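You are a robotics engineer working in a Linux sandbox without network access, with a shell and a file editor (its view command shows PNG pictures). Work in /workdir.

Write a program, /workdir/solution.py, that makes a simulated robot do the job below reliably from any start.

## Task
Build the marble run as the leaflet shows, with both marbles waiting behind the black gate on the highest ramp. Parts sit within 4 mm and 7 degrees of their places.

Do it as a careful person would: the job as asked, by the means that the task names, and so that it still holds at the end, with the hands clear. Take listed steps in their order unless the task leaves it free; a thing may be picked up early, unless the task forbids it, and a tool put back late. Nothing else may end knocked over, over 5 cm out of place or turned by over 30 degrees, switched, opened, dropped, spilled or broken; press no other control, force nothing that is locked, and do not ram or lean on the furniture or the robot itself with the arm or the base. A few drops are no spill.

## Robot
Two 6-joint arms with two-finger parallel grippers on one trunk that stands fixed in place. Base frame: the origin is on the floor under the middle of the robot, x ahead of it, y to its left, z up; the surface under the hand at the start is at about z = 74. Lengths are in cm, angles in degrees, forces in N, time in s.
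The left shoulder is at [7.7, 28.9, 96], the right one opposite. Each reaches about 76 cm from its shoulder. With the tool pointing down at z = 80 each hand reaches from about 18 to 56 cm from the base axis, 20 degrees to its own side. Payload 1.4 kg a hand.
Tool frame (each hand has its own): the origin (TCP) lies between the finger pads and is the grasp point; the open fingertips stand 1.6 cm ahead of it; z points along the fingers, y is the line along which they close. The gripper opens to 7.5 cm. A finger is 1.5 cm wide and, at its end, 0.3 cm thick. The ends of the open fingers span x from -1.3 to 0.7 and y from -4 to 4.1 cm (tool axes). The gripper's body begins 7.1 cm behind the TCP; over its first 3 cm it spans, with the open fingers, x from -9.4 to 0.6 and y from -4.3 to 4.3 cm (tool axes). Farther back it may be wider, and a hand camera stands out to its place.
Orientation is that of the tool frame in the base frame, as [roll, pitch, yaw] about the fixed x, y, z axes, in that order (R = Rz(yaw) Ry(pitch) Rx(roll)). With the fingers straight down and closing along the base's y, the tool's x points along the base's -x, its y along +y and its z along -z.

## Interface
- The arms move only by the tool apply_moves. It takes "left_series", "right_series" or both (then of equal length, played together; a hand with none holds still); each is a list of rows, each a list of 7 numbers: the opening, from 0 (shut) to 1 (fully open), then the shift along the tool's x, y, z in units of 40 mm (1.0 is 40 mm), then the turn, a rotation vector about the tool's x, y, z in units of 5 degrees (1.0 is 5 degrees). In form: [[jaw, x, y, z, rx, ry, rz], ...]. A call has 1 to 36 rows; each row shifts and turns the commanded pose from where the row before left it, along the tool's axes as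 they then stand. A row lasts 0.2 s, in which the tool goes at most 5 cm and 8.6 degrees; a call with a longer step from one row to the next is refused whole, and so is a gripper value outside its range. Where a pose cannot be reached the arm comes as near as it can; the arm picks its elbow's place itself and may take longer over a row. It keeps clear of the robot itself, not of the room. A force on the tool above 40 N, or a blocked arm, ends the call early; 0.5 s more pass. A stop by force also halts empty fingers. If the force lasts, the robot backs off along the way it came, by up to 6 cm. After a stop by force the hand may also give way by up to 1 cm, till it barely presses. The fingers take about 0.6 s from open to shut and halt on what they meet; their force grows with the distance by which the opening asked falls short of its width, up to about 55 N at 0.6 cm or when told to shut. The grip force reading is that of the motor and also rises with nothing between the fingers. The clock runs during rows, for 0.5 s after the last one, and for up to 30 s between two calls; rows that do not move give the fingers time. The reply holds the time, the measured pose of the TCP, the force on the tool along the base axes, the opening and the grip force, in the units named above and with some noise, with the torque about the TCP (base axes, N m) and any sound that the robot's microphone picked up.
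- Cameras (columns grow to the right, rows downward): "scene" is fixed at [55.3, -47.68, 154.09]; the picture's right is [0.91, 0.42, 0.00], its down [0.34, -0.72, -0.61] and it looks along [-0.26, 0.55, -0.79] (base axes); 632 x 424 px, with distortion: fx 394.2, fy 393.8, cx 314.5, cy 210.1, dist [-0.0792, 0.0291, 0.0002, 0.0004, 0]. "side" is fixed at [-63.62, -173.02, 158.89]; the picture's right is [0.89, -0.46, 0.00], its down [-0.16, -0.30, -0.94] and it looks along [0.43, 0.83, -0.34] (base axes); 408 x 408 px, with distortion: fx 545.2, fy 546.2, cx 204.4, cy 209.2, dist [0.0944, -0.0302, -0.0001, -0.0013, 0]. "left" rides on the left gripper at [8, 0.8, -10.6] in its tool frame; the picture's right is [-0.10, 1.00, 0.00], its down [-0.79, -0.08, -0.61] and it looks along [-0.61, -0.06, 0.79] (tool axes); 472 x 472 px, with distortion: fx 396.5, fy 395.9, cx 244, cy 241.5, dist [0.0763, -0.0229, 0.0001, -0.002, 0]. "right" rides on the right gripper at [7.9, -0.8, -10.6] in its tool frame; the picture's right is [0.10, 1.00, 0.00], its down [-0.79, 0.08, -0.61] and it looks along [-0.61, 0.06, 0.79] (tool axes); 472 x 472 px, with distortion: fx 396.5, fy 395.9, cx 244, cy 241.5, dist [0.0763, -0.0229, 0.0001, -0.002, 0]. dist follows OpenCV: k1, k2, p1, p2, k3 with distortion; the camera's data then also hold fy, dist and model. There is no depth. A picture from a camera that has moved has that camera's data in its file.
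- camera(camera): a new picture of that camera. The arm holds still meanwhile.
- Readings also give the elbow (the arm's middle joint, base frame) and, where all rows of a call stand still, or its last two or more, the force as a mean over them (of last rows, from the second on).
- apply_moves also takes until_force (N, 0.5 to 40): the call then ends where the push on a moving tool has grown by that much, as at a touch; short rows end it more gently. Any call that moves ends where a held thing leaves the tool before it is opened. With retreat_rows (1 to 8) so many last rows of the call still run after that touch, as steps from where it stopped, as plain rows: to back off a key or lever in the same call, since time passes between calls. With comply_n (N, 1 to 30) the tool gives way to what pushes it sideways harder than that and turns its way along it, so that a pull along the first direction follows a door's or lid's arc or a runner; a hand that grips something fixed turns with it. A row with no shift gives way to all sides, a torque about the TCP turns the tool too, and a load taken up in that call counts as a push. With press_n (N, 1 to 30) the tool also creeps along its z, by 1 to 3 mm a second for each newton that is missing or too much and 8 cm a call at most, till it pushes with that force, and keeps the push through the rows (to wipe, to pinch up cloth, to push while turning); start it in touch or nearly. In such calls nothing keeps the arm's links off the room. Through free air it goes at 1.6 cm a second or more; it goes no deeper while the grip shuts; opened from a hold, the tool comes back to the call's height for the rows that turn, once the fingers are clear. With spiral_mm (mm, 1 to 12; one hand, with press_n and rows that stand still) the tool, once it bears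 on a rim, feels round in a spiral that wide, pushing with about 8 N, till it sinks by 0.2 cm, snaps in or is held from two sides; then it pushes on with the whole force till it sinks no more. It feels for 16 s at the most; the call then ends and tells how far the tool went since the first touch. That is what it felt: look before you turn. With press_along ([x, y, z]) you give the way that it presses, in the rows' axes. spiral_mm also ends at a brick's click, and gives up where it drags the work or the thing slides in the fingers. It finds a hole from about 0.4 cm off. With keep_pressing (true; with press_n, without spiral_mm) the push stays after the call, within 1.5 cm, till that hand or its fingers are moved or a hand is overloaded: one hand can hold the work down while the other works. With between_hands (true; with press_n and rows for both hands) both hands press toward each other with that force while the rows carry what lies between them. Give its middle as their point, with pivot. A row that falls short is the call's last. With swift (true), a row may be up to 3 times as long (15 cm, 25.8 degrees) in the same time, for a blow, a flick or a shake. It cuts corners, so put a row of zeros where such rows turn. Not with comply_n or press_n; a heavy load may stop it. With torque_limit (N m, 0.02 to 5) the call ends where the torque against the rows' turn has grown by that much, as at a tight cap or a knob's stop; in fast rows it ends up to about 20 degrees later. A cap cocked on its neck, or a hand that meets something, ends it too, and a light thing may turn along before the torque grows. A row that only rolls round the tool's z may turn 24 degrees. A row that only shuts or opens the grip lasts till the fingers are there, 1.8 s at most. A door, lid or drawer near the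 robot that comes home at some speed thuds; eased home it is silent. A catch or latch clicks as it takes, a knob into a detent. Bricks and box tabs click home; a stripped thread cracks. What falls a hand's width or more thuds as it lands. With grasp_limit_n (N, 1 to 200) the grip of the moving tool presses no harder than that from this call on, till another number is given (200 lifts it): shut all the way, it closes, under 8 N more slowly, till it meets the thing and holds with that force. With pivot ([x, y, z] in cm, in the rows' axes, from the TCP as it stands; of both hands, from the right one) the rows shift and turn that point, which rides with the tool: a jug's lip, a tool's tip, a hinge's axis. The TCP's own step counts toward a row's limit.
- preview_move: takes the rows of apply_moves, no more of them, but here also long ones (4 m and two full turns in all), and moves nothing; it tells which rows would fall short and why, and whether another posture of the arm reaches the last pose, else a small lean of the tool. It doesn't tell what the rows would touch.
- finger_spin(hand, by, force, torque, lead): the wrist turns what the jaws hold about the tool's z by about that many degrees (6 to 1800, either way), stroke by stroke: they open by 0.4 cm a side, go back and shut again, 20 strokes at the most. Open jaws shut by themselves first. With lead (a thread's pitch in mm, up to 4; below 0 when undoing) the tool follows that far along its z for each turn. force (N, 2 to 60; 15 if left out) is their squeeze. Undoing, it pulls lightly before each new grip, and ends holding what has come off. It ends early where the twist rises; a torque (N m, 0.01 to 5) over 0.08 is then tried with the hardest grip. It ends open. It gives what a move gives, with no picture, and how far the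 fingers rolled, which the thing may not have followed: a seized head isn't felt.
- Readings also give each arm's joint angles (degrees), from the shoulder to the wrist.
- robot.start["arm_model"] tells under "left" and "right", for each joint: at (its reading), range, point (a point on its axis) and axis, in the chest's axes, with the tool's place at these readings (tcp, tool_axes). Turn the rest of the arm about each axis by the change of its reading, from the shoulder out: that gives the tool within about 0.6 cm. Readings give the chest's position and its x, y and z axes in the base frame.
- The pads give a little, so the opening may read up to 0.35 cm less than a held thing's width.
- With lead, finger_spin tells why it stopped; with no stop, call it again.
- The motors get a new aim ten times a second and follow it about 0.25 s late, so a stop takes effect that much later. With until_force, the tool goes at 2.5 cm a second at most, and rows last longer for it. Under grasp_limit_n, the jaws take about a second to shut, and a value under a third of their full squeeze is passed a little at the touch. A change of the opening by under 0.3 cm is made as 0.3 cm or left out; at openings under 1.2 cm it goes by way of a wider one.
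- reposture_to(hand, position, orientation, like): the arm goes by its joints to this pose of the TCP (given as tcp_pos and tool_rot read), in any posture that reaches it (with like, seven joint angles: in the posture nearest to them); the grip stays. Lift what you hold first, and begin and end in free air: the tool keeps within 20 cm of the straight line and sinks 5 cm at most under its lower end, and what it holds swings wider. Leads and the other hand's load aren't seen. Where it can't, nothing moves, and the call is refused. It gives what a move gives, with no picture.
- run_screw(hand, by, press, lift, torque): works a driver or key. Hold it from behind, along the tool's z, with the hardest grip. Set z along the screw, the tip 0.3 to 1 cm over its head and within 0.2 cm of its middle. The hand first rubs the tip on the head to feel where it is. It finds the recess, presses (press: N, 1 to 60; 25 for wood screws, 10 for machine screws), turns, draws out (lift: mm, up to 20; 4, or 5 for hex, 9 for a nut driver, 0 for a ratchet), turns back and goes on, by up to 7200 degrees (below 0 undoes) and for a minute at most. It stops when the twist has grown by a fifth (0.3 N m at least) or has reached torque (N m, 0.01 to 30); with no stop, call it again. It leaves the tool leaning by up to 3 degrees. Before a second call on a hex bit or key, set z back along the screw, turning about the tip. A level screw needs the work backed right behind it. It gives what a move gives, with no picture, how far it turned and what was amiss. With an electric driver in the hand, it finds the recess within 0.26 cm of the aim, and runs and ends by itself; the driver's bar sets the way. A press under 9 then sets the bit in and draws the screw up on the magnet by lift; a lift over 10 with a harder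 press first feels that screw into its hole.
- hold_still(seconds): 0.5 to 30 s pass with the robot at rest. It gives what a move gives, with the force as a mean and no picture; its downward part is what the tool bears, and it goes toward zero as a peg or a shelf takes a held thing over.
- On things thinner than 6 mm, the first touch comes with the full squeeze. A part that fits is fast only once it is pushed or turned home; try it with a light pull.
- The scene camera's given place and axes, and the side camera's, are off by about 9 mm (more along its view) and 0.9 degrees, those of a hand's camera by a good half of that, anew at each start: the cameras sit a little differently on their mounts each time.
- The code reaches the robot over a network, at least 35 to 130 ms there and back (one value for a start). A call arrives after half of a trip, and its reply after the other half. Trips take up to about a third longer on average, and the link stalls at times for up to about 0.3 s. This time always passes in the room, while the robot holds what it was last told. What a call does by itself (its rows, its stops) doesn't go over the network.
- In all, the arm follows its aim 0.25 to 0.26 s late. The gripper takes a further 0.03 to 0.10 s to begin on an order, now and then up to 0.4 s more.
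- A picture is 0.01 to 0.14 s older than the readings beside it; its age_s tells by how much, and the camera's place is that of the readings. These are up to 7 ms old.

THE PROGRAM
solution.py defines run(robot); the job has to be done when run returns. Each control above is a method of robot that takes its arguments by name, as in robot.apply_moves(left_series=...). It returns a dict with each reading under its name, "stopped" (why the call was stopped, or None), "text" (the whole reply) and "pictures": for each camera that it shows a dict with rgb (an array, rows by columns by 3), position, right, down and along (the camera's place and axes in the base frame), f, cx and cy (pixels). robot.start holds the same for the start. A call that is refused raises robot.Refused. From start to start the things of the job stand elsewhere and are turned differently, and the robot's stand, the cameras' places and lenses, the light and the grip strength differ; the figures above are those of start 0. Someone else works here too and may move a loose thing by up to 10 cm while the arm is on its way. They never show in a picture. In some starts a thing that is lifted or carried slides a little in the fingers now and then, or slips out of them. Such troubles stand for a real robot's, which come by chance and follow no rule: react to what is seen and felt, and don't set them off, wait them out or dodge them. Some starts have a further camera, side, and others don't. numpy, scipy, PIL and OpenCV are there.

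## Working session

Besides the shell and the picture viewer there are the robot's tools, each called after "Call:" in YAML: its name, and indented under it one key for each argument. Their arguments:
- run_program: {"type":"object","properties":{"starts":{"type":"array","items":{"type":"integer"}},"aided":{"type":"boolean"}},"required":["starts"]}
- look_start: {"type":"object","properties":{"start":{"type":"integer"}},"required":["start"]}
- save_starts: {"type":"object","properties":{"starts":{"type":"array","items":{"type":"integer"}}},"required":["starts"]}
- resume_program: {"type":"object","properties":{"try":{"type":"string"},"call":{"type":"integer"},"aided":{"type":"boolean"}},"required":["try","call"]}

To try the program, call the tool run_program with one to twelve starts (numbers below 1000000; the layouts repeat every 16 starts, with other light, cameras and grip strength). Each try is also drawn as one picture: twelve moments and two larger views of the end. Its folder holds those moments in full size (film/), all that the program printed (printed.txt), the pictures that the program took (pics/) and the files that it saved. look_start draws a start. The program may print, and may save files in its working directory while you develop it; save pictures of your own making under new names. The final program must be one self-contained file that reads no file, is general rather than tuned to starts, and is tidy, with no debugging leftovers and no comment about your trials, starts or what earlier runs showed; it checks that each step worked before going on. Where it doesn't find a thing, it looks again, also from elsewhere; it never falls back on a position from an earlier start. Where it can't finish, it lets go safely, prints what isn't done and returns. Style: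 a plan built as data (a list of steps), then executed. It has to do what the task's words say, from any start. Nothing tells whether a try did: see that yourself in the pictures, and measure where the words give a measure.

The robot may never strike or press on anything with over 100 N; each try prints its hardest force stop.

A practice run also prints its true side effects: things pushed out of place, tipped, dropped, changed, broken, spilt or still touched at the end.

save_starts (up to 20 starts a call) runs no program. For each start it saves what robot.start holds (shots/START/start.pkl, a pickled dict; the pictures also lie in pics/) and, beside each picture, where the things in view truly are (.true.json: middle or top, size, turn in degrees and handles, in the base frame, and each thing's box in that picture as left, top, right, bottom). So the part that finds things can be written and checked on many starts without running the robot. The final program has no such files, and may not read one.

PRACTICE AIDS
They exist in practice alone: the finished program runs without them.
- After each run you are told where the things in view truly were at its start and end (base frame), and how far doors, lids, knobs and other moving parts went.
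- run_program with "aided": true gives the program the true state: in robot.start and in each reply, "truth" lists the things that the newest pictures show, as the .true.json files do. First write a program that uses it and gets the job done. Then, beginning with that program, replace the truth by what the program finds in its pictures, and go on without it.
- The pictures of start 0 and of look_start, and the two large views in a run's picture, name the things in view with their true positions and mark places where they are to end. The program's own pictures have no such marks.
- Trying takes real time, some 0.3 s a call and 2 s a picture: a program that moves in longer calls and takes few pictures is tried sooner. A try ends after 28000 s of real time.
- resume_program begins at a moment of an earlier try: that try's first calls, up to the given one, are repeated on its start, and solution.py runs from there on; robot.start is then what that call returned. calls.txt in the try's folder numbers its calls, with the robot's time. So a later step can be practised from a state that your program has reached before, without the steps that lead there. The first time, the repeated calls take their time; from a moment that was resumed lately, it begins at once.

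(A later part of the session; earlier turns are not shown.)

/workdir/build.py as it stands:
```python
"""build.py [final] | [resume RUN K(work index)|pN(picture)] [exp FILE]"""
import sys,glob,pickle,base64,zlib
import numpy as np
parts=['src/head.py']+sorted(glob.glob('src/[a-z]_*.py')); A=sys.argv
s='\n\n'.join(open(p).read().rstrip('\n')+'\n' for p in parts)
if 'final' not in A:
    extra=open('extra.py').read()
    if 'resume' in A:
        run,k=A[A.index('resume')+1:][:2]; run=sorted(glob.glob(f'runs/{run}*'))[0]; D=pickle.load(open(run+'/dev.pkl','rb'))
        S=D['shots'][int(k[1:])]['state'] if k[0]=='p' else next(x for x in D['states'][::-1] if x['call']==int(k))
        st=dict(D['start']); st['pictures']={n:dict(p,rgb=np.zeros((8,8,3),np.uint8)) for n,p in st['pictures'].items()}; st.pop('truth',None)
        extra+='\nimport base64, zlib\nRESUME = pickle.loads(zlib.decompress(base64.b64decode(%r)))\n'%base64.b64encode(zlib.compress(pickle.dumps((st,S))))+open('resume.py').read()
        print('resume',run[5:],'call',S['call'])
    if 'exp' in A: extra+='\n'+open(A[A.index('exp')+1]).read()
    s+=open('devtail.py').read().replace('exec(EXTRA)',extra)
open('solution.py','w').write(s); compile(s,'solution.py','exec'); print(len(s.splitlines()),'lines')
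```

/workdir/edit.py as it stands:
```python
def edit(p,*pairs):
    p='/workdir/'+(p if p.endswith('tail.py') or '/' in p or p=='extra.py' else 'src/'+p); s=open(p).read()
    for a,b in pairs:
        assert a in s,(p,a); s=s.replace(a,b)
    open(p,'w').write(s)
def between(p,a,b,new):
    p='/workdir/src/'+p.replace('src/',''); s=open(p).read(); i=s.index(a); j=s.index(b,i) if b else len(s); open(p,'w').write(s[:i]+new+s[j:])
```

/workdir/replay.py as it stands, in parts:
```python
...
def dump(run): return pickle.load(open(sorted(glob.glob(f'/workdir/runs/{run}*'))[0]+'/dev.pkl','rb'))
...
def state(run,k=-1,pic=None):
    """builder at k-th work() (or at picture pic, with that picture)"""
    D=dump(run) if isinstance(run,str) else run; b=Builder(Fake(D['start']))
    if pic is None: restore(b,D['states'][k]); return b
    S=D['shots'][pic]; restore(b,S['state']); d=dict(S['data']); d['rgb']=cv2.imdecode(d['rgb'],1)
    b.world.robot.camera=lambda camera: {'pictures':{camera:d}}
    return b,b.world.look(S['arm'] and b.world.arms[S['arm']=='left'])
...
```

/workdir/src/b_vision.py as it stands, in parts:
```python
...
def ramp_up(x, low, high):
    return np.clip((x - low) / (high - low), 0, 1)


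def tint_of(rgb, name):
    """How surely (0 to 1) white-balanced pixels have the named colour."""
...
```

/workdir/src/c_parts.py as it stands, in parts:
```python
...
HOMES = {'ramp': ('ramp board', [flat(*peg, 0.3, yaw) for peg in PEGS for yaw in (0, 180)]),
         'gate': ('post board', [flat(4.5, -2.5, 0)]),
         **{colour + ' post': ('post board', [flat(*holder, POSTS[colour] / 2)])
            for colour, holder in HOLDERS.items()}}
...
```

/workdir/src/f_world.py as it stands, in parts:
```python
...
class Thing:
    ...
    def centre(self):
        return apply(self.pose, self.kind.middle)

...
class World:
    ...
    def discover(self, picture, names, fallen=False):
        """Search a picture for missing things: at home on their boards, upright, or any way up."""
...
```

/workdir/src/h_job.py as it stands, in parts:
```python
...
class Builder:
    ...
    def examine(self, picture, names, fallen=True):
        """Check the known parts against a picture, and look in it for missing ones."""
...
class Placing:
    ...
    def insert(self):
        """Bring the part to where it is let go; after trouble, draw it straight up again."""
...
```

```bash
cd /workdir && sed -n 1,330p src/b_vision.py
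```

```text
# ---------------------------------------------------------------- vision

WOOD = (1.23, 1.0, 0.68)            # the colour of the base in neutral light


def ramp_up(x, low, high):
    return np.clip((x - low) / (high - low), 0, 1)


def tint_of(rgb, name):
    """How surely (0 to 1) white-balanced pixels have the named colour."""
    total = rgb.sum(axis=-1) + 12
    r, g, b = np.moveaxis(rgb, -1, 0) / total
    if name == 'red':
        return ramp_up(r - g, 0.13, 0.22) * ramp_up(r - g - 4.5 * (g - b), -0.08, 0.06)
    if name == 'orange':
        return (ramp_up(r - g - (g - b), 0.03, 0.10)
                * ramp_up(r - g - 5.5 * (g - b), 0.06, -0.06))
    if name == 'yellow':
        return (ramp_up(g - b, 0.15, 0.22) * ramp_up((g - b) - (r - g), 0.02, 0.10)
                * ramp_up(r - g, -0.04, 0.0))
    if name == 'green':
        return ramp_up(g - r, 0.05, 0.12) * ramp_up(g - b - 0.3 * (g - r), -0.01, 0.04)
    if name == 'teal':
        return (ramp_up(np.minimum(g, b) - r, 0.08, 0.16)
                * ramp_up(np.abs(g - b) - 0.4 * (g - r), 0.04, -0.01))
    if name == 'blue':
        return ramp_up(b - g, 0.07, 0.13) * ramp_up(b - g - 0.9 * (g - r), -0.03, 0.03)
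    if name == 'wood':
        return ramp_up(r - b, 0.05, 0.10) * ramp_up((g - b) - (r - g), -0.10, -0.04)
    if name == 'white':
        return ramp_up(r - b, 0.14, 0.07) * ramp_up(total, 150, 260)
    darkest = {'black': 200, 'grey': 320}[name]         # grey is black with the light on it
    return ramp_up(total, darkest + 100, darkest) * ramp_up(np.abs(r - b), 0.2, 0.1)


class Picture:
    """A camera picture; eye is the camera's pose (right, down, along) in the room."""

    def __init__(self, data, wood=WOOD):
        rgb = np.asarray(data['rgb'], np.float32)
        self.size = np.array(rgb.shape[1::-1])
        self.raw = cv2.GaussianBlur(rgb, (0, 0), 0.6)
        self.balance(wood)
        self.focal = np.array([data['f'], data.get('fy', data['f'])])
        self.centre = np.array([data['cx'], data['cy']])
        self.dist = np.asarray(data.get('dist', np.zeros(5)), float)
        axes = Rotation.from_matrix(np.c_[data['right'], data['down'], data['along']])
        self.eye = pose(data['position'], axes.as_matrix())
        self.arm = None
        self.hiders = []                    # shapes of the robot itself, with their poses
        self.mask = np.zeros(rgb.shape[:2], np.float32)         # 1 on the camera's own fingers

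    def balance(self, wood):
        """Take out the colour cast of a camera that shows the base in the given colour."""
        self.rgb, self.sweeps = self.raw * np.float32(np.divide(WOOD, wood)), {}

    def pixels(self, points):
        """Pixels of points given in the camera's frame."""
        xy = points[..., :2] / np.maximum(points[..., 2:], 0.5)
        x, y = xy[..., 0], xy[..., 1]
        k1, k2, p1, p2, _ = self.dist
        r2 = np.minimum(x * x + y * y, 1.3)
        grow = 1 + r2 * (k1 + k2 * r2)
        bent = np.stack([x * grow + 2 * p1 * x * y + p2 * (r2 + 2 * x * x),
                         y * grow + 2 * p2 * x * y + p1 * (r2 + 2 * y * y)], axis=-1)
        return bent * self.focal + self.centre

    def project(self, points):
        return self.pixels(apply(inverse(self.eye), points))

    def shows(self, points):
        ahead = apply(inverse(self.eye), points)
        return self.inside(self.pixels(ahead)) & (ahead[..., 2] > 2)

    def blank(self, solids, place):
        """Mask the camera's own hand, with a few pixels to spare."""
        for solid in solids:
            dots = [np.linspace(a, b, 4) for a, b in itertools.combinations(solid.corners, 2)]
            pixels = self.project(apply(place, np.concatenate(dots)))
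            cv2.fillConvexPoly(self.mask, cv2.convexHull(np.rint(pixels).astype(np.int32)), 1)
        self.mask = cv2.dilate(self.mask, np.ones((9, 9)))

    def masks(self, points):
        """Which points, given in the camera's frame, lie behind the masked hand."""
        return (self.sample(self.pixels(points), self.mask) > 0.5) & (points[:, 2] > 16)

    def straightened(self, shrink):
        """The picture and its mask made smaller and free of distortion, and their camera matrix."""
        (fx, fy), (cx, cy) = self.focal, self.centre
        matrix = np.array([[fx, 0, cx], [0, fy, cy], [0, 0, 1]])
        small = np.diag([1 / shrink, 1 / shrink, 1]) @ matrix
        size = tuple(int(n / shrink) for n in self.size)
        grid = cv2.initUndistortRectifyMap(matrix, self.dist, None, small, size, cv2.CV_32FC1)
        soft = cv2.GaussianBlur(self.rgb, (0, 0), 0.45 * shrink) if shrink > 1.2 else self.rgb
        return (cv2.remap(soft, *grid, cv2.INTER_LINEAR, borderMode=cv2.BORDER_REPLICATE),
                cv2.remap(self.mask, *grid, cv2.INTER_LINEAR), small)

    def inside(self, pixels, border=2):
        return ((pixels >= border) & (pixels <= self.size - 1 - border)).all(axis=-1)

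    def sample(self, pixels, image=None):
        grid = np.asarray(pixels, np.float32)
        rows = grid.reshape(len(grid), -1, 2)
        values = cv2.remap(self.rgb if image is None else image, rows, None, cv2.INTER_LINEAR,
                           borderMode=cv2.BORDER_REPLICATE)
        return values.reshape(grid.shape[:-1] + values.shape[2:])


class Shape:
    """A body made of solids, with sample points along its edges.

    Each sample has a place, a tangent, the normals of the two faces that meet there, a
    kind and the body's colour there. A faint edge shows only where it is part of the outline.
    """
    OUTER, INNER, FAINT = range(3)

    def __init__(self, solids=(), tint='', step=0.25, rounding=0.0):
        self.solids, self.step, self.rounding = [], step, rounding
        self.rows, self.kinds, self.tints = np.zeros((0, 4, 3)), np.zeros(0, int), np.zeros(0, 'U8')
        self.add(solids, tint)

    def add_samples(self, rows, kind, tint):
        rows = np.asarray(rows, float).reshape(-1, 4, 3)
        self.rows = np.concatenate([self.rows, rows])
        self.kinds = np.r_[self.kinds, np.full(len(rows), kind)]
        self.tints = np.r_[self.tints, np.full(len(rows), tint, 'U8')]

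    def along(self, a, b):
        a, b = a + self.rounding * unit(b - a), b + self.rounding * unit(a - b)
        count = max(1, round(np.linalg.norm(b - a) / self.step))
        return a + np.outer((np.arange(count) + 0.5) / count, b - a)

    def add(self, solids, tint):
        self.solids += solids
        quadrants = np.array([(-1, -1), (1, -1), (-1, 1), (1, 1)])
        for solid in solids:
            for a, b, n1, n2 in solid.edges():
                points = self.along(a, b)
                probes = points[:, None] + 0.02 * quadrants @ [n1, n2]
                filled = np.any([s.distance(probes) < 0 for s in self.solids], axis=0)
                for point, fill in zip(points, filled):
                    if fill.sum() == 1:
                        self.add_samples([point, unit(b - a), n1, n2], self.OUTER, tint)
                    elif fill.sum() == 3:
                        s1, s2 = quadrants[fill.argmin()]
                        self.add_samples([point, unit(b - a), s1 * n1, s2 * n2], self.INNER, tint)

    def add_circle(self, radius, z, up, out, kind, tint, at=(0, 0)):
        """The round edge between a face that looks up or down and one that looks out or in."""
        for point in circle(radius, z, round(2 * np.pi * radius / self.step), at):
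            away = unit(point - (*at, z))
            self.add_samples([point, np.cross(EZ, away), up * EZ, out * away], kind, tint)

    def add_square(self, half, z, up, out, kind, tint, at=(0, 0)):
        for away in (EX, EY, -EX, -EY):
            middle, side = (*at, z) + half * away, np.cross(EZ, away)
            for point in self.along(middle - 0.95 * half * side, middle + 0.95 * half * side):
                self.add_samples([point, side, up * EZ, out * away], kind, tint)

    def samples(self, eye):
        return self.rows, self.kinds, self.tints

    def hides(self, eye, points):
        hidden = np.zeros(len(points), bool)
        rays = unit(points - eye)
        for solid in self.solids:
            to = solid.middle - eye
            near = np.flatnonzero(to @ to - (rays @ to) ** 2 < solid.radius ** 2)
            if len(near):
                hidden[near] |= solid.blocks(eye, points[near])
        return hidden


class Round(Shape):
    """A ball, or a drum of some height about the z axis: its outline goes with the viewpoint."""

    def __init__(self, radius, height, tint, step):
        super().__init__(step=step)
        self.radius, self.height, self.tint = radius, height, tint
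        if height:
            rings = [circle(radius, z) for z in (0, height)]
        else:
            rings = [circle(radius * math.cos(a), radius * math.sin(a), 8)
                     for a in np.radians([-70, -25, 25, 70])]
        self.solids = [Solid(np.concatenate(rings))]

    def samples(self, eye):
        toward = eye * (1, 1, 0) if self.height else eye
        near = min(self.radius / max(np.linalg.norm(toward), 1e-6), 1)
        ahead = unit(toward)
        side = unit(np.cross(ahead, EZ + 1e-6))
        if self.height:
            heights = self.along(0 * EZ, self.height * EZ)
            sides = np.repeat([side, -side], len(heights), axis=0)
            middles = np.tile(heights, (2, 1))
        else:
            ring = circle(1, 0, round(2 * np.pi * self.radius / self.step))
            sides, middles = ring[:, :2] @ [side, np.cross(ahead, side)], 0
        out = near * ahead + math.sqrt(1 - near ** 2) * sides
        rows = np.stack([middles + self.radius * out, np.cross(ahead, sides), out, out], axis=1)
        return (np.concatenate([self.rows, rows]), np.r_[self.kinds, [self.OUTER] * len(rows)],
                np.r_[self.tints, [self.tint] * len(rows)])


def tint_fit(name, rim, within, beyond):
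    """How well the colours on the two sides of an edge suit a body of that colour."""
    outer = within * (1 - {'wood': 0, 'black': 0.4, 'grey': 0.4}.get(name, 0.8) * beyond)
    return 0.08 + 0.92 * np.where(rim, outer, np.minimum(within, beyond))


class Outline:
    """The edges of a shape that a picture shows when the shape has a given pose to its camera."""

    def __init__(self, picture, shape, seen, hiders=(), whole_view=False):
        self.picture = picture
        eye = inverse(seen)[:3, 3]
        rows, kinds, tints = shape.samples(eye)
        point, tangent, n1, n2 = np.moveaxis(rows, 1, 0)
        ahead, ray = apply(seen, point), unit(point - eye)
        self.whole = ~shape.hides(eye, point + 0.03 * (n1 + n2))
        self.whole &= (kinds != Shape.FAINT) | (dot(ray, n1) * dot(ray, n2) < 0)
        keep = (picture.inside(picture.pixels(ahead)) & ~picture.masks(ahead)) | whole_view
        keep &= self.whole & (ahead[:, 2] > 2) & (np.abs(dot(ray, tangent)) < 0.98)
        for other, other_seen in hiders:
            to_other = inverse(other_seen) @ seen
            keep[keep] = ~other.hides(apply(to_other, eye),
                                      apply(to_other, (point + 0.08 * (n1 + n2))[keep]))
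        point, tangent, n1, n2 = np.moveaxis(rows[keep], 1, 0)
        ray, self.kinds, self.tints = ray[keep], kinds[keep], tints[keep]
        across = unit(np.cross(ray, tangent))
        across *= np.sign(dot(across, n1 + n2) + 1e-9)[:, None]
        self.rim = (np.maximum(dot(ray, n1), dot(ray, n2)) > -0.02) & (self.kinds != Shape.INNER)
        rounding = shape.rounding * (self.kinds == Shape.OUTER) * (dot(n1, n2) < 0.5)
        bulge = np.where(self.rim[:, None], across, unit(n1 + n2))
        self.points = point + rounding[:, None] * (bulge - n1 - n2)
        self.pixels, along, out = (picture.pixels(apply(seen, self.points + 0.01 * way))
                                   for way in (0, tangent, across))
        normal = unit(along - self.pixels)[:, ::-1] * (1, -1)
        self.normals = normal * np.sign(dot(normal, out - self.pixels) + 1e-12)[:, None]
        # Of two faces that both show, the one that looks more upward is the brighter.
        up = (picture.eye @ seen)[2, :3]
        side = np.sign(dot(n1 - n2, across)) * np.where(self.kinds == Shape.INNER, -1, 1)
        lift = (n1 - n2) @ up
        self.plain = np.isin(self.tints, ('', 'wood', 'white'))
        self.brighter = np.where(self.plain & ~self.rim & (np.abs(lift) > 0.6), side * np.sign(lift), 0)
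        self.brighter[self.rim & (self.tints == 'white')] = -1
        self.brighter[self.rim & (self.tints == 'black')] = 1
        self.weights = np.where(self.kinds == Shape.INNER, 0.4, 1.0)
        self.weights[~self.rim & (self.tints == 'black')] = 0.15
        lit = np.max([(normal @ up > 0.5) & (dot(ray, normal) < 0) for normal in (n1, n2)], axis=0)
        self.tints = np.where(lit & (self.tints == 'black'), 'grey', self.tints)
        # A marble's rim mirrors its surroundings; its own colour shows only farther in.
        self.insets = [2, 4]
        if 'teal' in self.tints:
            self.insets += [7, max(7, round(0.55 * picture.focal[0] / seen[2, 3]))]
        self.filled = 1.0           # how well a body of one colour has that all round its outline

    def __len__(self):
        return len(self.points)

    def search(self, reach):
        """Find the steps in the picture up to reach pixels to either side of each sample."""
        def shifted(values, by):
            first = values.shape[1] // 2 - reach + by
            return values[:, first:first + 2 * reach + 1]

        extra = max(self.insets)
        steps = np.arange(-reach - extra, reach + extra + 1)
        line = self.pixels[:, None] + steps[:, None] * self.normals[:, None]
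        run = 1.5 * self.normals[:, None, ::-1] * (1, -1)
        left, middle, right = (self.picture.sample(line + k * run) for k in (-1, 0, 1))
        colour = (left + middle + right) / 3
        slope = (colour[:, 2:] - colour[:, :-2]) / 2
        size = np.sqrt((slope ** 2).mean(axis=2))
        askew = np.sqrt((shifted((right - left) / 3, 0) ** 2).mean(axis=2))
        before, here, after = (shifted(size, by) for by in (-1, 0, 1))
        peak = (here > before) & (here >= after)
        self.offsets = steps[extra:-extra] + peak * (after - before) / (4 * here - 2 * (before + after) + 1e-6)
        floor = 1.2 + 0.016 * shifted(colour, 0).mean(axis=2)
        strength = peak * here ** 2 / (here ** 2 + floor ** 2 + 4 * askew ** 2)
        strength *= self.picture.inside(shifted(line, 0), 1)
        rising = np.sign(shifted(slope, 0).sum(axis=2))
        strength *= np.where(rising * self.brighter[:, None] < 0, 0.3, 1)
        for name in set(self.tints) - {''}:
            mine = self.tints == name
            tint, rim = tint_of(colour[mine], name), self.rim[mine, None]
            shaded = 0.8 * ramp_up(colour[mine].sum(axis=2), 90, 50) * ~self.plain[mine, None]
            own = np.maximum(tint, shaded)
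            within = np.max([shifted(own, -k) for k in self.insets], axis=0)
            beyond = np.where(rim, np.minimum(shifted(tint, 2), shifted(tint, 4)), shifted(own, 3))
            strength[mine] *= tint_fit(name, rim, within, beyond)
            if not self.plain.any() and rim.any():
                sides = np.rint(np.arctan2(*self.normals[self.rim].T) * 2 / np.pi).astype(int) % 4
                share = 1 / np.maximum(np.bincount(sides), 10)[sides]
                self.filled = ramp_up(np.average(within[self.rim, reach], weights=share), 0.4, 0.75)
        self.strength = strength

    def shifts(self, seen):
        """How far each sample has moved across its edge, in pixels, at another pose."""
        moved = self.picture.pixels(apply(seen, self.points)) - self.pixels
        return dot(moved, self.normals)


class Fit:
    """Poses of shapes fitted to the edges in pictures.

    views is a list of (picture, shape, hiders); seen(x) gives, for parameters x, each shape's
    pose in its camera's frame. The parameters start at zero and have the given spread.
    """

    def __init__(self, views, seen, spread, tries=1500):
        self.views, self.seen = views, seen
        self.spread = np.asarray(spread, float)
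        self.x = np.zeros(len(self.spread))
        self.match, self.count, self.share, self.score = 0.0, 0, 0.0, 0.0
        self.cover = np.diag(self.spread ** 2)
        if self.trace(None):
            if tries:
                self.x = self.explore(tries)
            for reach in (5, 3):
                if self.trace(reach):
                    self.x = self.x + self.settle(np.zeros(len(self.x)), (1.5, 1.0, 0.8, 0.8, 0.8))
            if self.trace(3):
                self.judge()

    def trace(self, reach):
        now = self.seen(self.x)
        self.outlines = [Outline(picture, shape, seen, hiders)
                         for (picture, shape, hiders), seen in zip(self.views, now)]
```

```bash
cd /workdir && sed -n 330,430p src/b_vision.py
```

```text
                         for (picture, shape, hiders), seen in zip(self.views, now)]
        if sum(map(len, self.outlines)) < 8:
            return False
        columns = []
        for step in np.diag(self.spread * 1e-3):
            moved = self.seen(self.x + step)
            columns.append(np.concatenate([o.shifts(m) for o, m in zip(self.outlines, moved)]))
        self.slopes = np.array(columns).T * 1e3              # pixels for each spread
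        if reach is None:
            usual = np.percentile(np.linalg.norm(self.slopes, axis=1), 85)
            reach = int(np.clip(2.5 * usual, 4, 45))
        shown = [o for o in self.outlines if len(o)]
        for outline in shown:
            outline.search(reach)
        self.reach = reach
        self.offsets, self.strength, self.weights = (
            np.concatenate([getattr(o, name) for o in shown])
            for name in ('offsets', 'strength', 'weights'))
        return True

    def nearness(self, z, width):
        miss = self.offsets - (self.slopes @ z)[:, None]
        return self.strength * np.exp(-0.5 * (miss / width) ** 2)

    def settle(self, z, widths):
        """Least squares toward the nearest strong edges; z is in units of the spread."""
        start = self.x / self.spread
        for width in widths:
            near = self.nearness(z, width) ** 2
            total = near.sum(axis=1) + 1e-9
            aim = (near * self.offsets).sum(axis=1) / total
            weight = self.weights * total / (total + 0.1) / (2 * width ** 2)
            self.firmness = (self.slopes.T * weight) @ self.slopes + np.eye(len(z))
            z = np.linalg.solve(self.firmness, self.slopes.T @ (weight * aim) - start)
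        return z * self.spread

    def explore(self, tries):
        """The best of many random poses within the spread, each narrowed down."""
        random = np.random.default_rng(0)
        some = random.permutation(len(self.slopes))[:260]
        slopes, strength = self.slopes[some], self.strength[some] * self.weights[some, None]
        rows = np.arange(len(some))
        crowd = random.normal(size=(tries, len(self.x)))
        crowd[0] = 0
        widths = [w for w in (5.0, 3.0, 1.8, 1.1) if w <= max(self.reach / 5, 1.1)]
        for width in widths:
            bell = np.exp(-0.5 * (np.arange(-12, 13) / width) ** 2) - 1
            field = ndimage.grey_dilation(strength, structure=bell[None], mode='constant')
            field = np.pad(np.maximum(field, 0), ((0, 0), (1, 1)))
            field[:, 1:-1] -= 0.7 * field[:, 1:-1].mean(axis=1, keepdims=True)
            firm = slopes.T @ slopes / len(some) / width ** 2 + 3 * np.eye(len(self.x))
            scatter = np.linalg.cholesky(np.linalg.inv(firm)).T * 0.5
            for _ in range(2):
                index = np.clip(np.rint(crowd @ slopes.T) + self.reach + 1, 0, field.shape[1] - 1)
                score = field[rows, index.astype(int)].mean(axis=1) - 0.003 * (crowd ** 2).sum(axis=1)
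                best = self.distinct(crowd[np.argsort(-score)[:200]], slopes, width, 24)
                crowd = np.repeat(best, tries // 40, axis=0)
                crowd = np.r_[best, crowd + random.normal(size=crowd.shape) @ scatter]
        ends = [self.settle(z, (2.0, 1.5, 1.0, 1.0)) / self.spread for z in best[:10]]
        scores = [np.average(self.nearness(z, 0.9).max(axis=1), weights=self.weights)
                  - 0.003 * z @ z for z in ends]
        return ends[int(np.argmax(scores))] * self.spread

    @staticmethod
    def distinct(crowd, slopes, width, count):
        shifts = crowd @ slopes[:60].T
        free, chosen = np.ones(len(crowd), bool), []
        while free.any() and len(chosen) < count:
            chosen.append(free.argmax())
            free &= ((shifts - shifts[chosen[-1]]) ** 2).mean(axis=1) > (0.7 * width) ** 2
        return crowd[chosen]

    def judge(self):
        near = self.nearness(np.zeros(len(self.x)), 1.0).max(axis=1)
        near *= np.concatenate([np.full(len(o), o.filled) for o in self.outlines])
        self.match, self.count = np.average(near, weights=self.weights), len(near)
        self.score = float(self.weights @ (near - 0.25))
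        self.share = self.count / max(1, sum(o.whole.sum() for o in self.outlines))
        ends = np.cumsum([len(o) for o in self.outlines])
        self.hits = np.split(near, ends[:-1])
        self.settle(np.zeros(len(self.x)), (0.8,))
        self.cover = np.linalg.inv(self.firmness) * np.outer(self.spread, self.spread)

    @property
    def breadth(self):
        """How wide, in cm, the first shape looks where it is narrowest; a sliver may be a shadow."""
        outline, distance = self.outlines[0], self.seen(self.x)[0][2, 3]
        return min(cv2.minAreaRect(np.float32(outline.pixels))[1]) * distance / outline.picture.focal[0]


class Sweep:
    """A search through one picture for shapes that rest somewhere on a level surface."""

    def __init__(self, picture, shrink):
        self.picture = picture
        self.image, self.mask, self.matrix = picture.straightened(shrink)
        self.slope = [cv2.Sobel(self.image, -1, *axis, scale=1 / 8) for axis in ((1, 0), (0, 1))]
        self.floor = 1.5 + 0.025 * self.image.mean(axis=2)
        self.maps, self.tints = {}, {}

    def answer(self, way, tint, rim, brighter):
```

```bash
cd /workdir && cat > tmp/e1.py <<'E'
import sys; sys.path.insert(0,'/workdir')
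from edit import *
edit('src/b_vision.py',
("""        for name in set(self.tints) - {''}:
            mine = self.tints == name
            tint, rim = tint_of(colour[mine], name), self.rim[mine, None]
""","""        filled = np.zeros(len(self))
        for name in set(self.tints) - {''}:
            mine = self.tints == name
            tint, rim = tint_of(colour[mine], name), self.rim[mine, None]
"""),
("""            if not self.plain.any() and rim.any():
                sides = np.rint(np.arctan2(*self.normals[self.rim].T) * 2 / np.pi).astype(int) % 4
                share = 1 / np.maximum(np.bincount(sides), 10)[sides]
                self.filled = ramp_up(np.average(within[self.rim, reach], weights=share), 0.4, 0.75)
""","""            filled[mine] = within[:, reach]
        if not self.plain.any() and self.rim.any():
            sides = np.rint(np.arctan2(*self.normals[self.rim].T) * 2 / np.pi).astype(int) % 4
            share = 1 / np.maximum(np.bincount(sides), 10)[sides]
            self.filled = ramp_up(np.average(filled[self.rim], weights=share), 0.4, 0.75)
"""))
E
python3 tmp/e1.py && python3 build.py && cat > tmp/t8.py <<'E'
import sys; sys.path.insert(0,'/workdir')
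from replay import *
for r in ('028_start3','028_start8','028_start9','028_start10'):
    D=dump(r); b,p=state(D,pic=max(D['shots'])); w=b.world
    n=len(w.things); w.things=[t for t in w.things if t.name!='post board']; w.discover(p,['post board'])
    b.examine(p,[part for part in HOMES if HOMES[part][0]=='post board'],False)
    print(r,[(t.name,t.centre.round(1).tolist(),t.doubt) for t in w.things])
E
python3 tmp/t8.py | sed 's/np.float64//g'
```

```text
2593 lines
028_start3 [('base', [55.7, 6.0, 75.3], 0.3), ('ramp board', [46.7, 30.6, 75.6], 1.2), ('leaflet', [85.9, 5.2, 87.3], 1.2), ('blue post', [53.7, -28.4, 77.8], 0.3), ('green post', [53.5, -20.9, 79.6], 0.3), ('yellow post', [59.8, -28.3, 81.3], 0.3), ('red post', [59.6, -20.7, 83.1], 0.3), ('cup', [46.2, -21.6, 76.0], 0.3), ('marble', [39.0, -27.8, 76.1], 0.3), ('marble', [44.0, -13.7, 75.2], 0.3), ('post board', [48.8, -25.1, 74.9], 0.5), ('gate', [46.4, -29.6, 76.5], 0.5)]
028_start8 [('base', [41.7, 5.7, 75.3], 0.3), ('ramp board', [43.6, 28.2, 75.6], 1.2), ('leaflet', [77.9, 2.0, 87.3], 1.2), ('blue post', [45.6, -32.0, 77.6], 0.3), ('green post', [48.9, -22.2, 79.5], 0.3), ('yellow post', [55.4, -29.8, 81.4], 0.3), ('red post', [55.0, -22.2, 83.1], 0.3), ('cup', [41.5, -22.6, 76.1], 0.3), ('marble', [34.2, -28.6, 76.2], 1.2), ('marble', [34.8, -12.7, 75.2], 0.3), ('post board', [43.9, -26.1, 75.0], 0.5), ('gate', [41.3, -30.6, 76.6], 0.5)]
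028_start9 [('base', [34.5, 3.9, 75.3], 0.3), ('ramp board', [33.5, 30.4, 75.6], 1.2), ('leaflet', [70.0, 2.7, 87.3], 1.2), ('blue post', [35.2, -27.0, 77.8], 0.3), ('green post', [37.5, -23.1, 79.6], 0.3), ('yellow post', [42.1, -31.6, 81.3], 0.3), ('red post', [43.5, -23.9, 83.2], 1.2), ('cup', [30.0, -22.3, 76.1], 0.3), ('marble', [21.6, -26.9, 76.0], 0.3), ('marble', [23.6, -18.0, 76.1], 0.3), ('post board', [31.7, -26.2, 75.2], 0.5), ('gate', [28.5, -30.2, 76.8], 0.5)]
028_start10 [('base', [34.6, -6.2, 75.3], 0.3), ('ramp board', [33.7, 21.6, 75.6], 1.2), ('leaflet', [68.0, -9.1, 87.3], 1.2), ('blue post', [34.7, -40.0, 77.8], 1.2), ('green post', [38.0, -30.7, 79.6], 0.3), ('yellow post', [43.7, -37.7, 81.4], 1.2), ('red post', [44.0, -30.7, 83.2], 0.3), ('cup', [31.5, -29.1, 76.1], 0.3), ('marble', [23.3, -23.1, 75.1], 0.3), ('marble', [20.9, -35.3, 76.1], 1.2), ('post board', [33.0, -34.9, 75.2], 0.5), ('gate', [30.5, -39.4, 76.8], 0.5)]
```

Call:
run_program:
  starts: [3,8,9,10]
  aided: true

```text
start 3: the program ran to its end; ended at 908 s after 404 calls; force stops 0; side effects: none; picture: runs/029_start3/film.png
truly, at the start (base frame, cm): marble run base middle [55.9, 5.6, 75.5], turned 66.0 degrees; catch cup middle [46.4, -21.9, 76.3], turned -89.0 degrees; red post middle [59.9, -21.2, 83.2], turned -89.0 degrees; wooden ramp middle [38.3, 30.0, 78.4], turned -88.0 degrees; yellow post middle [60.0, -28.7, 81.4], turned -89.0 degrees; wooden ramp middle [44.7, 30.3, 78.4], turned -88.0 degrees; green post middle [53.9, -21.3, 79.6], turned -89.0 degrees; wooden ramp middle [51.1, 30.5, 78.4], turned -88.0 degrees; blue post middle [54.0, -28.8, 77.8], turned -89.0 degrees; wooden ramp middle [57.5, 30.8, 78.4], turned -88.0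 degrees; start gate middle [46.5, -29.9, 76.7], turned -89.0 degrees; glass marble middle [44.4, -14.0, 75.2], turned -144.0 degrees; glass marble middle [39.2, -28.0, 76.3], turned -89.0 degrees; ramp board middle [47.1, 30.4, 75.6], turned -88.0 degrees; post board middle [49.0, -25.4, 75.1], turned -89.0 degrees
truly, at the end (base frame, cm): marble run base middle [55.9, 5.6, 75.5], turned 66.0 degrees; catch cup middle [52.4, 13.8, 78.0], turned -68.0 degrees; red post middle [50.8, 9.0, 82.9], turned -24.0 degrees; wooden ramp middle [60.7, 1.7, 85.2], turned 66.0 degrees; yellow post middle [52.5, 0.5, 81.1], turned -24.0 degrees; wooden ramp middle [52.0, 0.8, 88.8], turned -24.0 degrees; green post middle [61.0, 2.2, 79.3], turned -24.0 degrees; wooden ramp middle [59.8, 10.4, 81.6], turned 155.0 degrees; blue post middle [59.3, 10.6, 77.5], turned 66.0 degrees; wooden ramp middle [57.5, 30.8, 78.4], turned -88.0 degrees; start gate middle [46.5, -29.9, 76.7], turned -89.0 degrees; glass marble middle [44.4, -14.0, 75.2], turned -144.0 degrees; glass marble middle [39.2, -28.0, 76.3], turned -89.0 degrees
blue post: the left arm cannot reach that far
blue post: the left arm cannot reach that far
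blue post: the left arm cannot reach that far
ramp on the yellow post: the left arm cannot reach that far
ramp on the red post: no way to bring a ramp to its place
ramp on the red post: no way to bring a ramp to its place
ramp on the red post: no way to bring a ramp to its place
ramp on the red post: no way to bring a ramp to its place
ramp on the red post: no way to bring a ramp to its place
ramp on the red post: no way to bring a ramp to its place
ramp on the red post: no way to bring a ramp to its place
ramp on the red post: no way to bring a ramp to its place
ramp on the red post: no way to bring a ramp to its place
Giving up: no way to bring a ramp to its place
Not done: ramp on the red post, gate, first marble, second marble
[404c 136p 135s] end, robot time 907.9

start 8: the program ran to its end; ended at 941 s after 447 calls; force stops 0; side effects: none; picture: runs/029_start8/film.png
truly, at the start (base frame, cm): marble run base middle [41.9, 6.5, 75.5], turned 164.0 degrees; catch cup middle [42.0, -21.5, 76.3], turned -90.0 degrees; red post middle [55.5, -21.0, 83.2], turned -90.0 degrees; wooden ramp middle [34.4, 29.2, 78.4], turned -91.0 degrees; yellow post middle [55.5, -28.5, 81.4], turned -90.0 degrees; wooden ramp middle [40.8, 29.2, 78.4], turned -91.0 degrees; green post middle [49.5, -21.0, 79.6], turned -90.0 degrees; wooden ramp middle [47.2, 29.1, 78.4], turned -91.0 degrees; blue post middle [46.3, -30.8, 77.8], turned 119.0 degrees; wooden ramp middle [53.6, 29.0, 78.4], turned -91.0 degrees; start gate middle [42.0, -29.5, 76.7], turned -90.0 degrees; glass marble middle [35.4, -11.7, 75.2], turned 10.0 degrees; glass marble middle [34.7, -27.5, 76.3], turned -90.0 degrees; ramp board middle [43.2, 29.1, 75.6], turned -91.0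 degrees; post board middle [44.5, -25.0, 75.1], turned -90.0 degrees
truly, at the end (base frame, cm): marble run base middle [41.9, 6.5, 75.5], turned 164.0 degrees; catch cup middle [34.2, 1.8, 78.0], turned -165.0 degrees; red post middle [39.3, 1.0, 82.9], turned -16.0 degrees; wooden ramp middle [36.5, 9.7, 81.6], turned -105.0 degrees; yellow post middle [47.4, 3.9, 81.1], turned -16.0 degrees; wooden ramp middle [45.1, 11.9, 85.2], turned 164.0 degrees; green post middle [44.5, 12.0, 79.3], turned -16.0 degrees; wooden ramp middle [47.2, 3.3, 88.8], turned 74.0 degrees; blue post middle [36.4, 9.1, 77.5], turned -16.0 degrees; wooden ramp middle [38.7, 1.2, 92.4], turned -16.0 degrees; start gate middle [42.0, 0.2, 93.4], turned -16.0 degrees; glass marble middle [38.2, 1.4, 93.3], turned 29.0 degrees; glass marble middle [40.7, 1.0, 93.0], turned 172.0 degrees
The marble run is built.
[447c 160p 116s] end, robot time 941.0

start 9: the program ran to its end; ended at 1771 s after 1007 calls; force stops 0; side effects: none; picture: runs/029_start9/film.png
truly, at the start (base frame, cm): marble run base middle [36.2, 4.3, 75.5], turned -38.0 degrees; catch cup middle [31.8, -21.7, 76.3], turned -100.0 degrees; red post middle [45.2, -23.5, 83.2], turned -100.0 degrees; wooden ramp middle [26.4, 30.3, 78.4], turned -87.0 degrees; yellow post middle [43.9, -30.9, 81.4], turned -100.0 degrees; wooden ramp middle [32.7, 30.6, 78.4], turned -87.0 degrees; green post middle [39.3, -22.5, 79.6], turned -100.0 degrees; wooden ramp middle [39.1, 30.9, 78.4], turned -87.0 degrees; blue post middle [37.0, -26.4, 77.8], turned 15.0 degrees; wooden ramp middle [45.5, 31.2, 78.4], turned -87.0 degrees; start gate middle [30.4, -29.6, 76.7], turned -100.0 degrees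; glass marble middle [25.5, -17.4, 76.1], turned -2.0 degrees; glass marble middle [23.5, -26.3, 76.3], turned -100.0 degrees; ramp board middle [35.1, 30.7, 75.6], turned -87.0 degrees; post board middle [33.6, -25.6, 75.1], turned -100.0 degrees; marble run leaflet middle [70.1, 1.3, 87.3], turned -78.0 degrees
truly, at the end (base frame, cm): marble run base middle [36.2, 4.3, 75.5], turned -38.0 degrees; catch cup middle [45.0, 5.8, 78.0], turned -64.0 degrees; red post middle [40.7, 8.4, 82.9], turned -38.0 degrees; wooden ramp middle [41.2, 8.0, 92.4], turned 142.0 degrees; yellow post middle [32.1, 8.7, 81.1], turned -128.0 degrees; wooden ramp middle [32.5, 9.2, 88.8], turned -128.0 degrees; green post middle [31.7, 0.1, 79.3], turned -38.0 degrees; wooden ramp middle [31.3, 0.5, 85.2], turned -38.0 degrees; blue post middle [40.3, -0.2, 77.5], turned 52.0 degrees; wooden ramp middle [40.0, -0.7, 81.6], turned 52.0 degrees; start gate middle [48.5, -4.3, 75.8], turned 180.0 degrees; glass marble middle [25.5, -17.4, 76.1], turned -2.0 degrees; glass marble middle [23.5, -26.3, 76.3], turned -100.0 degrees
gate: the right arm cannot reach that far
gate: the gate is not seen in the hand
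gate: the gate is not seen in the hand
gate: the gate is not seen in the hand
gate: the gate is not seen in the hand
gate: the gate is not seen in the hand
gate: the gate is not seen in the hand
gate: the gate is not seen in the hand
gate: the gate is not seen in the hand
Giving up: the gate is not seen in the hand
Not done: gate, first marble, second marble
[1007c 394p 208s] end, robot time 1770.8

start 10: the program ran to its end; ended at 1110 s after 563 calls; force stops 0; side effects: none; picture: runs/029_start10/film.png
truly, at the start (base frame, cm): marble run base middle [36.5, -6.6, 75.5], turned 151.0 degrees; catch cup middle [33.0, -29.3, 76.3], turned 46.0 degrees; red post middle [45.5, -31.0, 83.2], turned -90.0 degrees; wooden ramp middle [27.2, 22.1, 78.4], turned -94.0 degrees; yellow post middle [45.5, -38.5, 81.4], turned -90.0 degrees; wooden ramp middle [33.5, 21.6, 78.4], turned -94.0 degrees; green post middle [39.5, -31.0, 79.6], turned -90.0 degrees; wooden ramp middle [39.9, 21.2, 78.4], turned -94.0 degrees; blue post middle [36.4, -40.7, 77.8], turned -149.0 degrees; wooden ramp middle [46.3, 20.7, 78.4], turned -94.0 degrees; start gate middle [32.0, -39.5, 76.7], turned -90.0 degrees; glass marble middle [25.0, -23.2, 75.2], turned -8.0 degrees; glass marble middle [22.7, -35.7, 76.1], turned 11.0 degrees; post board middle [34.5, -35.0, 75.1], turned -90.0 degrees; ramp board middle [35.9, 21.5, 75.6], turned -94.0 degrees; marble run leaflet middle [68.2, -8.1, 87.3], turned -101.0 degrees
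truly, at the end (base frame, cm): marble run base middle [36.5, -6.6, 75.5], turned 151.0 degrees; catch cup middle [27.9, -9.5, 78.2], turned -29.0 degrees; red post middle [32.7, -11.3, 82.9], turned 61.0 degrees; wooden ramp middle [32.0, -2.2, 81.6], turned -119.0 degrees; yellow post middle [41.2, -10.4, 81.1], turned -29.0 degrees; wooden ramp middle [40.8, -2.2, 85.2], turned 151.0 degrees; green post middle [40.3, -1.9, 79.3], turned -29.0 degrees; wooden ramp middle [40.9, -10.9, 88.8], turned 61.0 degrees; blue post middle [31.7, -2.8, 77.5], turned -29.0 degrees; wooden ramp middle [32.1, -11.0, 92.4], turned -29.0 degrees; start gate middle [35.2, -12.7, 93.4], turned 151.0 degrees; glass marble middle [31.8, -10.6, 93.3], turned 82.0 degrees; glass marble middle [33.9, -11.9, 93.0], turned 142.0 degrees
gate: the left arm cannot reach that far
The marble run is built.
[563c 208p 136s] end, robot time 1109.9
```

```bash
cd /workdir && ./lg 029_start10 | head -40; echo ......; ./lg 029_start10 "WORK gate" | head -60
```

```text
[37c 14p 27s] WORK cup
[41c 16p 39s] route cup [31.57 -29.09 76.31] ['take right 1.2 [-.2 . 2.3] [. . -1.]', 'put right .9 [-.2 . 2.3] [. . -1.]']
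[45c 17p 39s] loose cup [31.22 -29.01 76.39] .78/163 [-.01 .01 -.03 .27 .08 -.]
[47c 18p 40s] loose cup [31.18 -29. 76.49] .78/163 [-. . -. .34 .12 -.]
[49c 18p 40s] grip right 0 5.76
[51c 19p 40s] held by right .68/145 [-.02 .01 -.07 .1 .09 -.]
[51c 19p 40s] WORK cup
[51c 19p 41s] route cup [31.11 -29.04 80.95] ['put right 1.0 [-.2 -. 2.2] [-. . -1.]']
[75c 30p 44s] lined up h 1.25 [.11 .17 .43 -1.09 .1] bias [. . .] TRUE [6. 6.3 2.7] yaw -179 tilt 0 err [-.13 -.01 -.05]
[79c 31p 44s] pressed to -.58: h .18 F [-1.8 -1.5 -.6] slid [. -.02 3.19] TRUE [6.12 6.71 1.6] yaw -180 tilt 5 err [-.04 .03 -.03]
[80c 31p 44s] grip right 7.5 7.47
[82c 32p 44s] CHECK cup right .80/471/0.8 .58/163/1.0 .78/163/1.0 [.11 .23 .2 3.67 -1.25 -.01] TRUE [6.12 6.71 1.6] yaw -180 tilt 4 err [-.12 -.11 -.2]
[82c 32p 44s] WORK blue post
[82c 32p 46s] route blue post [34.39 -39.86 77.8] ['take right 1.0 [-.3 . 2.2] [.2 . -1.]', 'put right .1 [-.3 . 2.2] [.2 . -1.]']
[85c 33p 46s] loose blue post [34.8 -40.6 77.96] .67/139 [.42 -.74 .16 -.19 -.23 -1.08]
[87c 34p 47s] loose blue post [34.78 -40.59 77.96] .76/138 [-.03 .01 -. -.14 -.18 -.32]
[91c 34p 47s] grip right 0 1.92
[93c 35p 47s] held by right .81/98 [.1 .01 -.13 -.05 -.39 -.18]
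[93c 35p 47s] WORK blue post
[93c 35p 48s] route blue post [34.77 -40.55 82.59] ['put right .1 [-.2 -. 2.2] [.2 -. -1.]']
[107c 41p 50s] lined up h 2.87 [-.02 -.03 -.03 -.51 -.03] bias [. . .] TRUE [5.92 -1.4 3.7] yaw 179 tilt 3 err [-.01 -.04 .06]
[111c 42p 50s] pressed to 1.10: h 1.08 F [-.7 -.2 -1.3] slid [. -. -.] TRUE [6.04 -1. 2.] yaw 179 tilt 2 err [-.06 -.01 -.02]
[114c 43p 50s] pressed to -.40: h .14 F [-3.6 -3.3 -.4] slid [-. . -.] TRUE [6.04 -1. 1.] yaw 179 tilt 2 err [-.06 -.02 .04]
[115c 43p 50s] grip right 5.6 5.61
[117c 44p 50s] CHECK blue post right .75/271/0.4 .56/93/0.7 .58/93/0.7 [-.09 .02 .01 -.04 -.26 -.12] TRUE [6. -1.13 .9] yaw -180 tilt 0 err [-. .13 -.]
[117c 44p 50s] WORK ramp on the blue post
[117c 44p 51s] route ramp [24.93 22.63 78.82] ['take left 1.3 [-.2 . 3.8] [. . -1.]', 'put left .7 [-.2 . 3.8] [. . -1.]']
[120c 45p 52s] loose ramp [24.99 22.64 78.43] .78/293 [.01 .08 .08 -.01 .07 .02]
[122c 46p 52s] loose ramp [24.97 22.64 78.44] .78/305 [-.01 -.04 -.02 .34 .25 .01]
[124c 46p 52s] grip left 0 3.75
[126c 47p 52s] held by left .76/337 [-.03 . -.04 .07 . .04]
[126c 47p 52s] WORK ramp on the blue post
[126c 47p 53s] route ramp [24.82 22.66 82.94] ['put left .7 [-.2 -. 3.8] [. . -1.]']
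[145c 56p 56s] lined up h 2.42 [.02 -.01 .68 2.26 .45] bias [. . .] TRUE [6.07 -1.67 8.] yaw 89 tilt 1 err [.08 .12 -.63]
[149c 57p 56s] pressed to 1.10: h 1.06 F [-.5 1.2 -1.5] slid [. . -.] TRUE [6.02 -1.58 6.6] yaw 89 tilt 2 err [.04 .04 -.59]
[152c 58p 56s] pressed to -.40: h -.19 F [-1.9 3.1 -1.5] slid [. . -.] TRUE [5.93 -1.63 5.3] yaw 90 tilt 2 err [.06 .13 -.53]
[153c 58p 56s] grip left 7.1 7.14
[155c 59p 57s] CHECK ramp on the blue post right .59/538/0.5 .76/298/0.7 .77/296/0.7 [.06 .05 -.13 .13 -.48 .04] TRUE [6.07 -1.67 5.] yaw 90 tilt 0 err [-.07 .07 -.05]
[155c 59p 57s] WORK green post
[155c 59p 58s] route green post [37.71 -30.62 79.63] ['take right 1.4 [.4 . 3.8] [-.5 . -.9]', 'put right .8 [.4 . 3.8] [-.5 . -.9]']
......
[467c 175p 111s] WORK gate
[467c 175p 112s] route gate [30.59 -39.23 76.76] ['take right .2 [. . 4.2] [-.2 . -1.]', 'put right .4 [. . 4.2] [-.2 . -1.]']
[471c 176p 113s] loose gate [30.27 -39.25 76.95] .36/88 [-.02 .01 .01 -.17 -.01 .26]
[473c 177p 113s] loose gate [30.25 -39.31 76.99] .37/89 [-.01 . . -.43 -.18 .21]
[475c 177p 113s] grip right 0 2.28
[477c 178p 113s] held by right .84/47 [.03 . -.04 -.01 -.09 .02]
[477c 178p 113s] WORK gate
[477c 178p 117s] route gate [30.18 -40.37 80.73] ['pass left 4.6 [. -.6 1.] [. 1. -.]', 'pass right 4.2 [. . 4.2] [-.2 . -1.]', 'put right .4 [. . 4.2] [-.2 . -1.]']
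[480c 179p 118s] held by right .68/47 [. . -. -.03 .06 .07]
[482c 180p 118s] held by left .86/67 [-.49 -.82 -.06 -.04 -.13 .33]
[482c 180p 118s] TROUBLE the left arm cannot reach that far
[483c 180p 118s] grip right 0 2.28
[483c 180p 118s] WORK gate
[483c 180p 118s] route gate [24.89 -9.24 100.7] ['put right .4 [.1 .5 4.2] [-.2 -. -1.]']
[500c 187p 122s] lined up h 1.93 [-. -.01 .23 -.24 .17] bias [. . .] TRUE [-1.82 5.97 18.8] yaw -1 tilt 1 err [.05 -.06 -.1]
[504c 188p 122s] pressed to .27: h .08 F [-1. -1.9 -1.9] slid [-. . -.] TRUE [-1.73 6.01 16.9] yaw -1 tilt 0 err [.02 -.02 -.08]
[505c 188p 122s] grip right 6.0 5.97
[507c 189p 122s] CHECK gate right .67/1354/0.4 .48/79/0.6 .56/74/0.6 [-.03 .01 .16 .48 3.78 .25] TRUE [-1.87 6.05 16.8] yaw -1 tilt 4 err [.08 -.07 -.02]
[507c 189p 122s] WORK first marble
[507c 189p 123s] route marble [20.82 -35.58 76.05] ['take right 2.4 [-.2 . .9] [. . -1.]', 'put right 1.3 [-.2 . .9] [. . -1.]']
[510c 190p 123s] loose marble [20.84 -35.57 76.16] .74/51 [.05 .03 -.17 . . .02]
[512c 191p 124s] loose marble [20.79 -35.48 76.06] .75/51 [.02 .05 -.15 . . .01]
[518c 191p 124s] grip right 0 2.4
[520c 192p 124s] held by right .81/35 [.28 .01 -.35 -.01 .01 -.02]
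[520c 192p 124s] WORK first marble
[520c 192p 124s] route marble [20.91 -35.18 80.96] ['put right 1.2 [-.1 -. .8] [-. -. -1.]']
[533c 198p 127s] lined up h -.23 [.05 -.02 .37 .36 -.03] bias [. . .] TRUE [3.06 6.04 18.1] yaw -157 tilt 29 err [.05 -.06 -.21]
[534c 198p 127s] grip right 6.1 6.09
[536c 199p 128s] CHECK first marble right .68/1619/0.4 .75/39/0.8 .78/38/0.7 [-.01 -.16 .11 . -. -.] TRUE [-.3 6.12 16.4] yaw -26 tilt 144 err [-.04 -.17 -.17]
[536c 199p 128s] WORK second marble
[536c 199p 129s] route marble [23.04 -22.84 75.15] ['take right 2.0 [-.2 . .9] [. . -1.]', 'put right 1.9 [-.2 . .9] [. . -1.]']
[539c 200p 129s] loose marble [23.12 -23.25 75.02] .85/51 [.08 -.4 -.13 . . .01]
[541c 201p 129s] loose marble [23.02 -23.22 75.17] .78/51 [-.1 .03 .15 -. -. -.01]
[543c 201p 129s] grip right 0 2.37
[545c 202p 129s] held by right .94/36 [.21 -. -.44 . -.01 .]
[545c 202p 129s] WORK second marble
[545c 202p 130s] route marble [23.07 -23.08 80.19] ['put right 2.6 [.1 . .4] [. . -1.]']
[551c 204p 131s] lined up h -.13 [.03 -.09 -.36 .32 .06] bias [. . .] TRUE [3.07 5.82 18.1] yaw -49 tilt 30 err [.04 .1 -.12]
[552c 204p 131s] grip right 4.1 4.08
[554c 205p 132s] CHECK second marble right .69/1304/0.3 .61/37/0.7 .66/37/0.7 [-.03 .05 .13 -. -. -.] TRUE [2.17 5.78 16.7] yaw -69 tilt 31 err [.01 .21 -.14]
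[554c 205p 132s] WORK cup
[557c 206p 132s] CHECK cup right .61/1328/0.4 .57/122/0.7 .63/116/0.7 [-.05 -.01 -.02 .42 -.11 -.] TRUE [6.12 6.71 1.6] yaw -180 tilt 4 err [-.12 -.11 -.2]
[557c 206p 133s] CHECK ramp on the blue post right .60/1376/0.4 .73/240/0.6 .72/240/0.6 [-.05 -.02 -.02 -.02 .35 .06] TRUE [6.07 -1.67 5.] yaw 90 tilt 0 err [-.07 .07 -.05]
[557c 206p 133s] CHECK ramp on the green post hidden .60/1345/0.4 .61/93/0.2 .58/107/0.2 TRUE [-1.63 -5.93 8.6] yaw 0 tilt 0 err [.03 -.07 -.05]
[557c 206p 133s] CHECK ramp on the yellow post right .60/1376/0.4 .83/108/0.2 .84/108/0.2 [.05 -. .01 .08 -.54 .69] TRUE [-5.93 1.63 12.2] yaw -90 tilt 0 err [-.05 -.04 -.05]
[557c 206p 134s] CHECK ramp on the red post right .59/1387/0.4 .78/284/0.6 .78/284/0.6 [. -.01 -.07 .34 -.26 -.37] TRUE [1.72 5.98 15.8] yaw -180 tilt 0 err [-.06 -.01 -.05]
[557c 206p 134s] CHECK first marble hidden .60/1339/0.4 .47/11/0.2 .50/10/0.2 TRUE [2.17 5.78 16.7] yaw -69 tilt 31 err [-2.47 .21 -.42]
[557c 206p 135s] CHECK second marble right .60/1353/0.4 .63/36/0.7 .65/35/0.7 [.01 .1 .07 . . -.] TRUE [2.17 5.78 16.7] yaw -69 tilt 31 err [.02 .21 -.09]
[557c 206p 135s] WORK ramp on the green post
[560c 207p 135s] CHECK ramp on the green post right .67/1102/0.3 .77/424/0.8 .77/424/0.8 [-.03 -.04 -.02 -.38 .01 -.37] TRUE [-1.63 -5.93 8.6] yaw 0 tilt 0 err [.02 -.07 -.05]
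[560c 207p 135s] CHECK first marble hidden .67/1109/0.3 .00/0/0.0 .00/0/0.0 TRUE [2.17 5.78 16.7] yaw -69 tilt 31 err [-2.5 .17 -.39]
[560c 207p 135s] WORK first marble
[562c 208p 136s] CHECK first marble right .63/2121/0.6 .73/37/0.7 .74/37/0.7 [-.03 .07 .03 -. -. -.] TRUE [2.17 5.78 16.7] yaw -69 tilt 31 err [-2.5 .19 -.46]
[563c 208p 136s] end, robot time 1109.9
```

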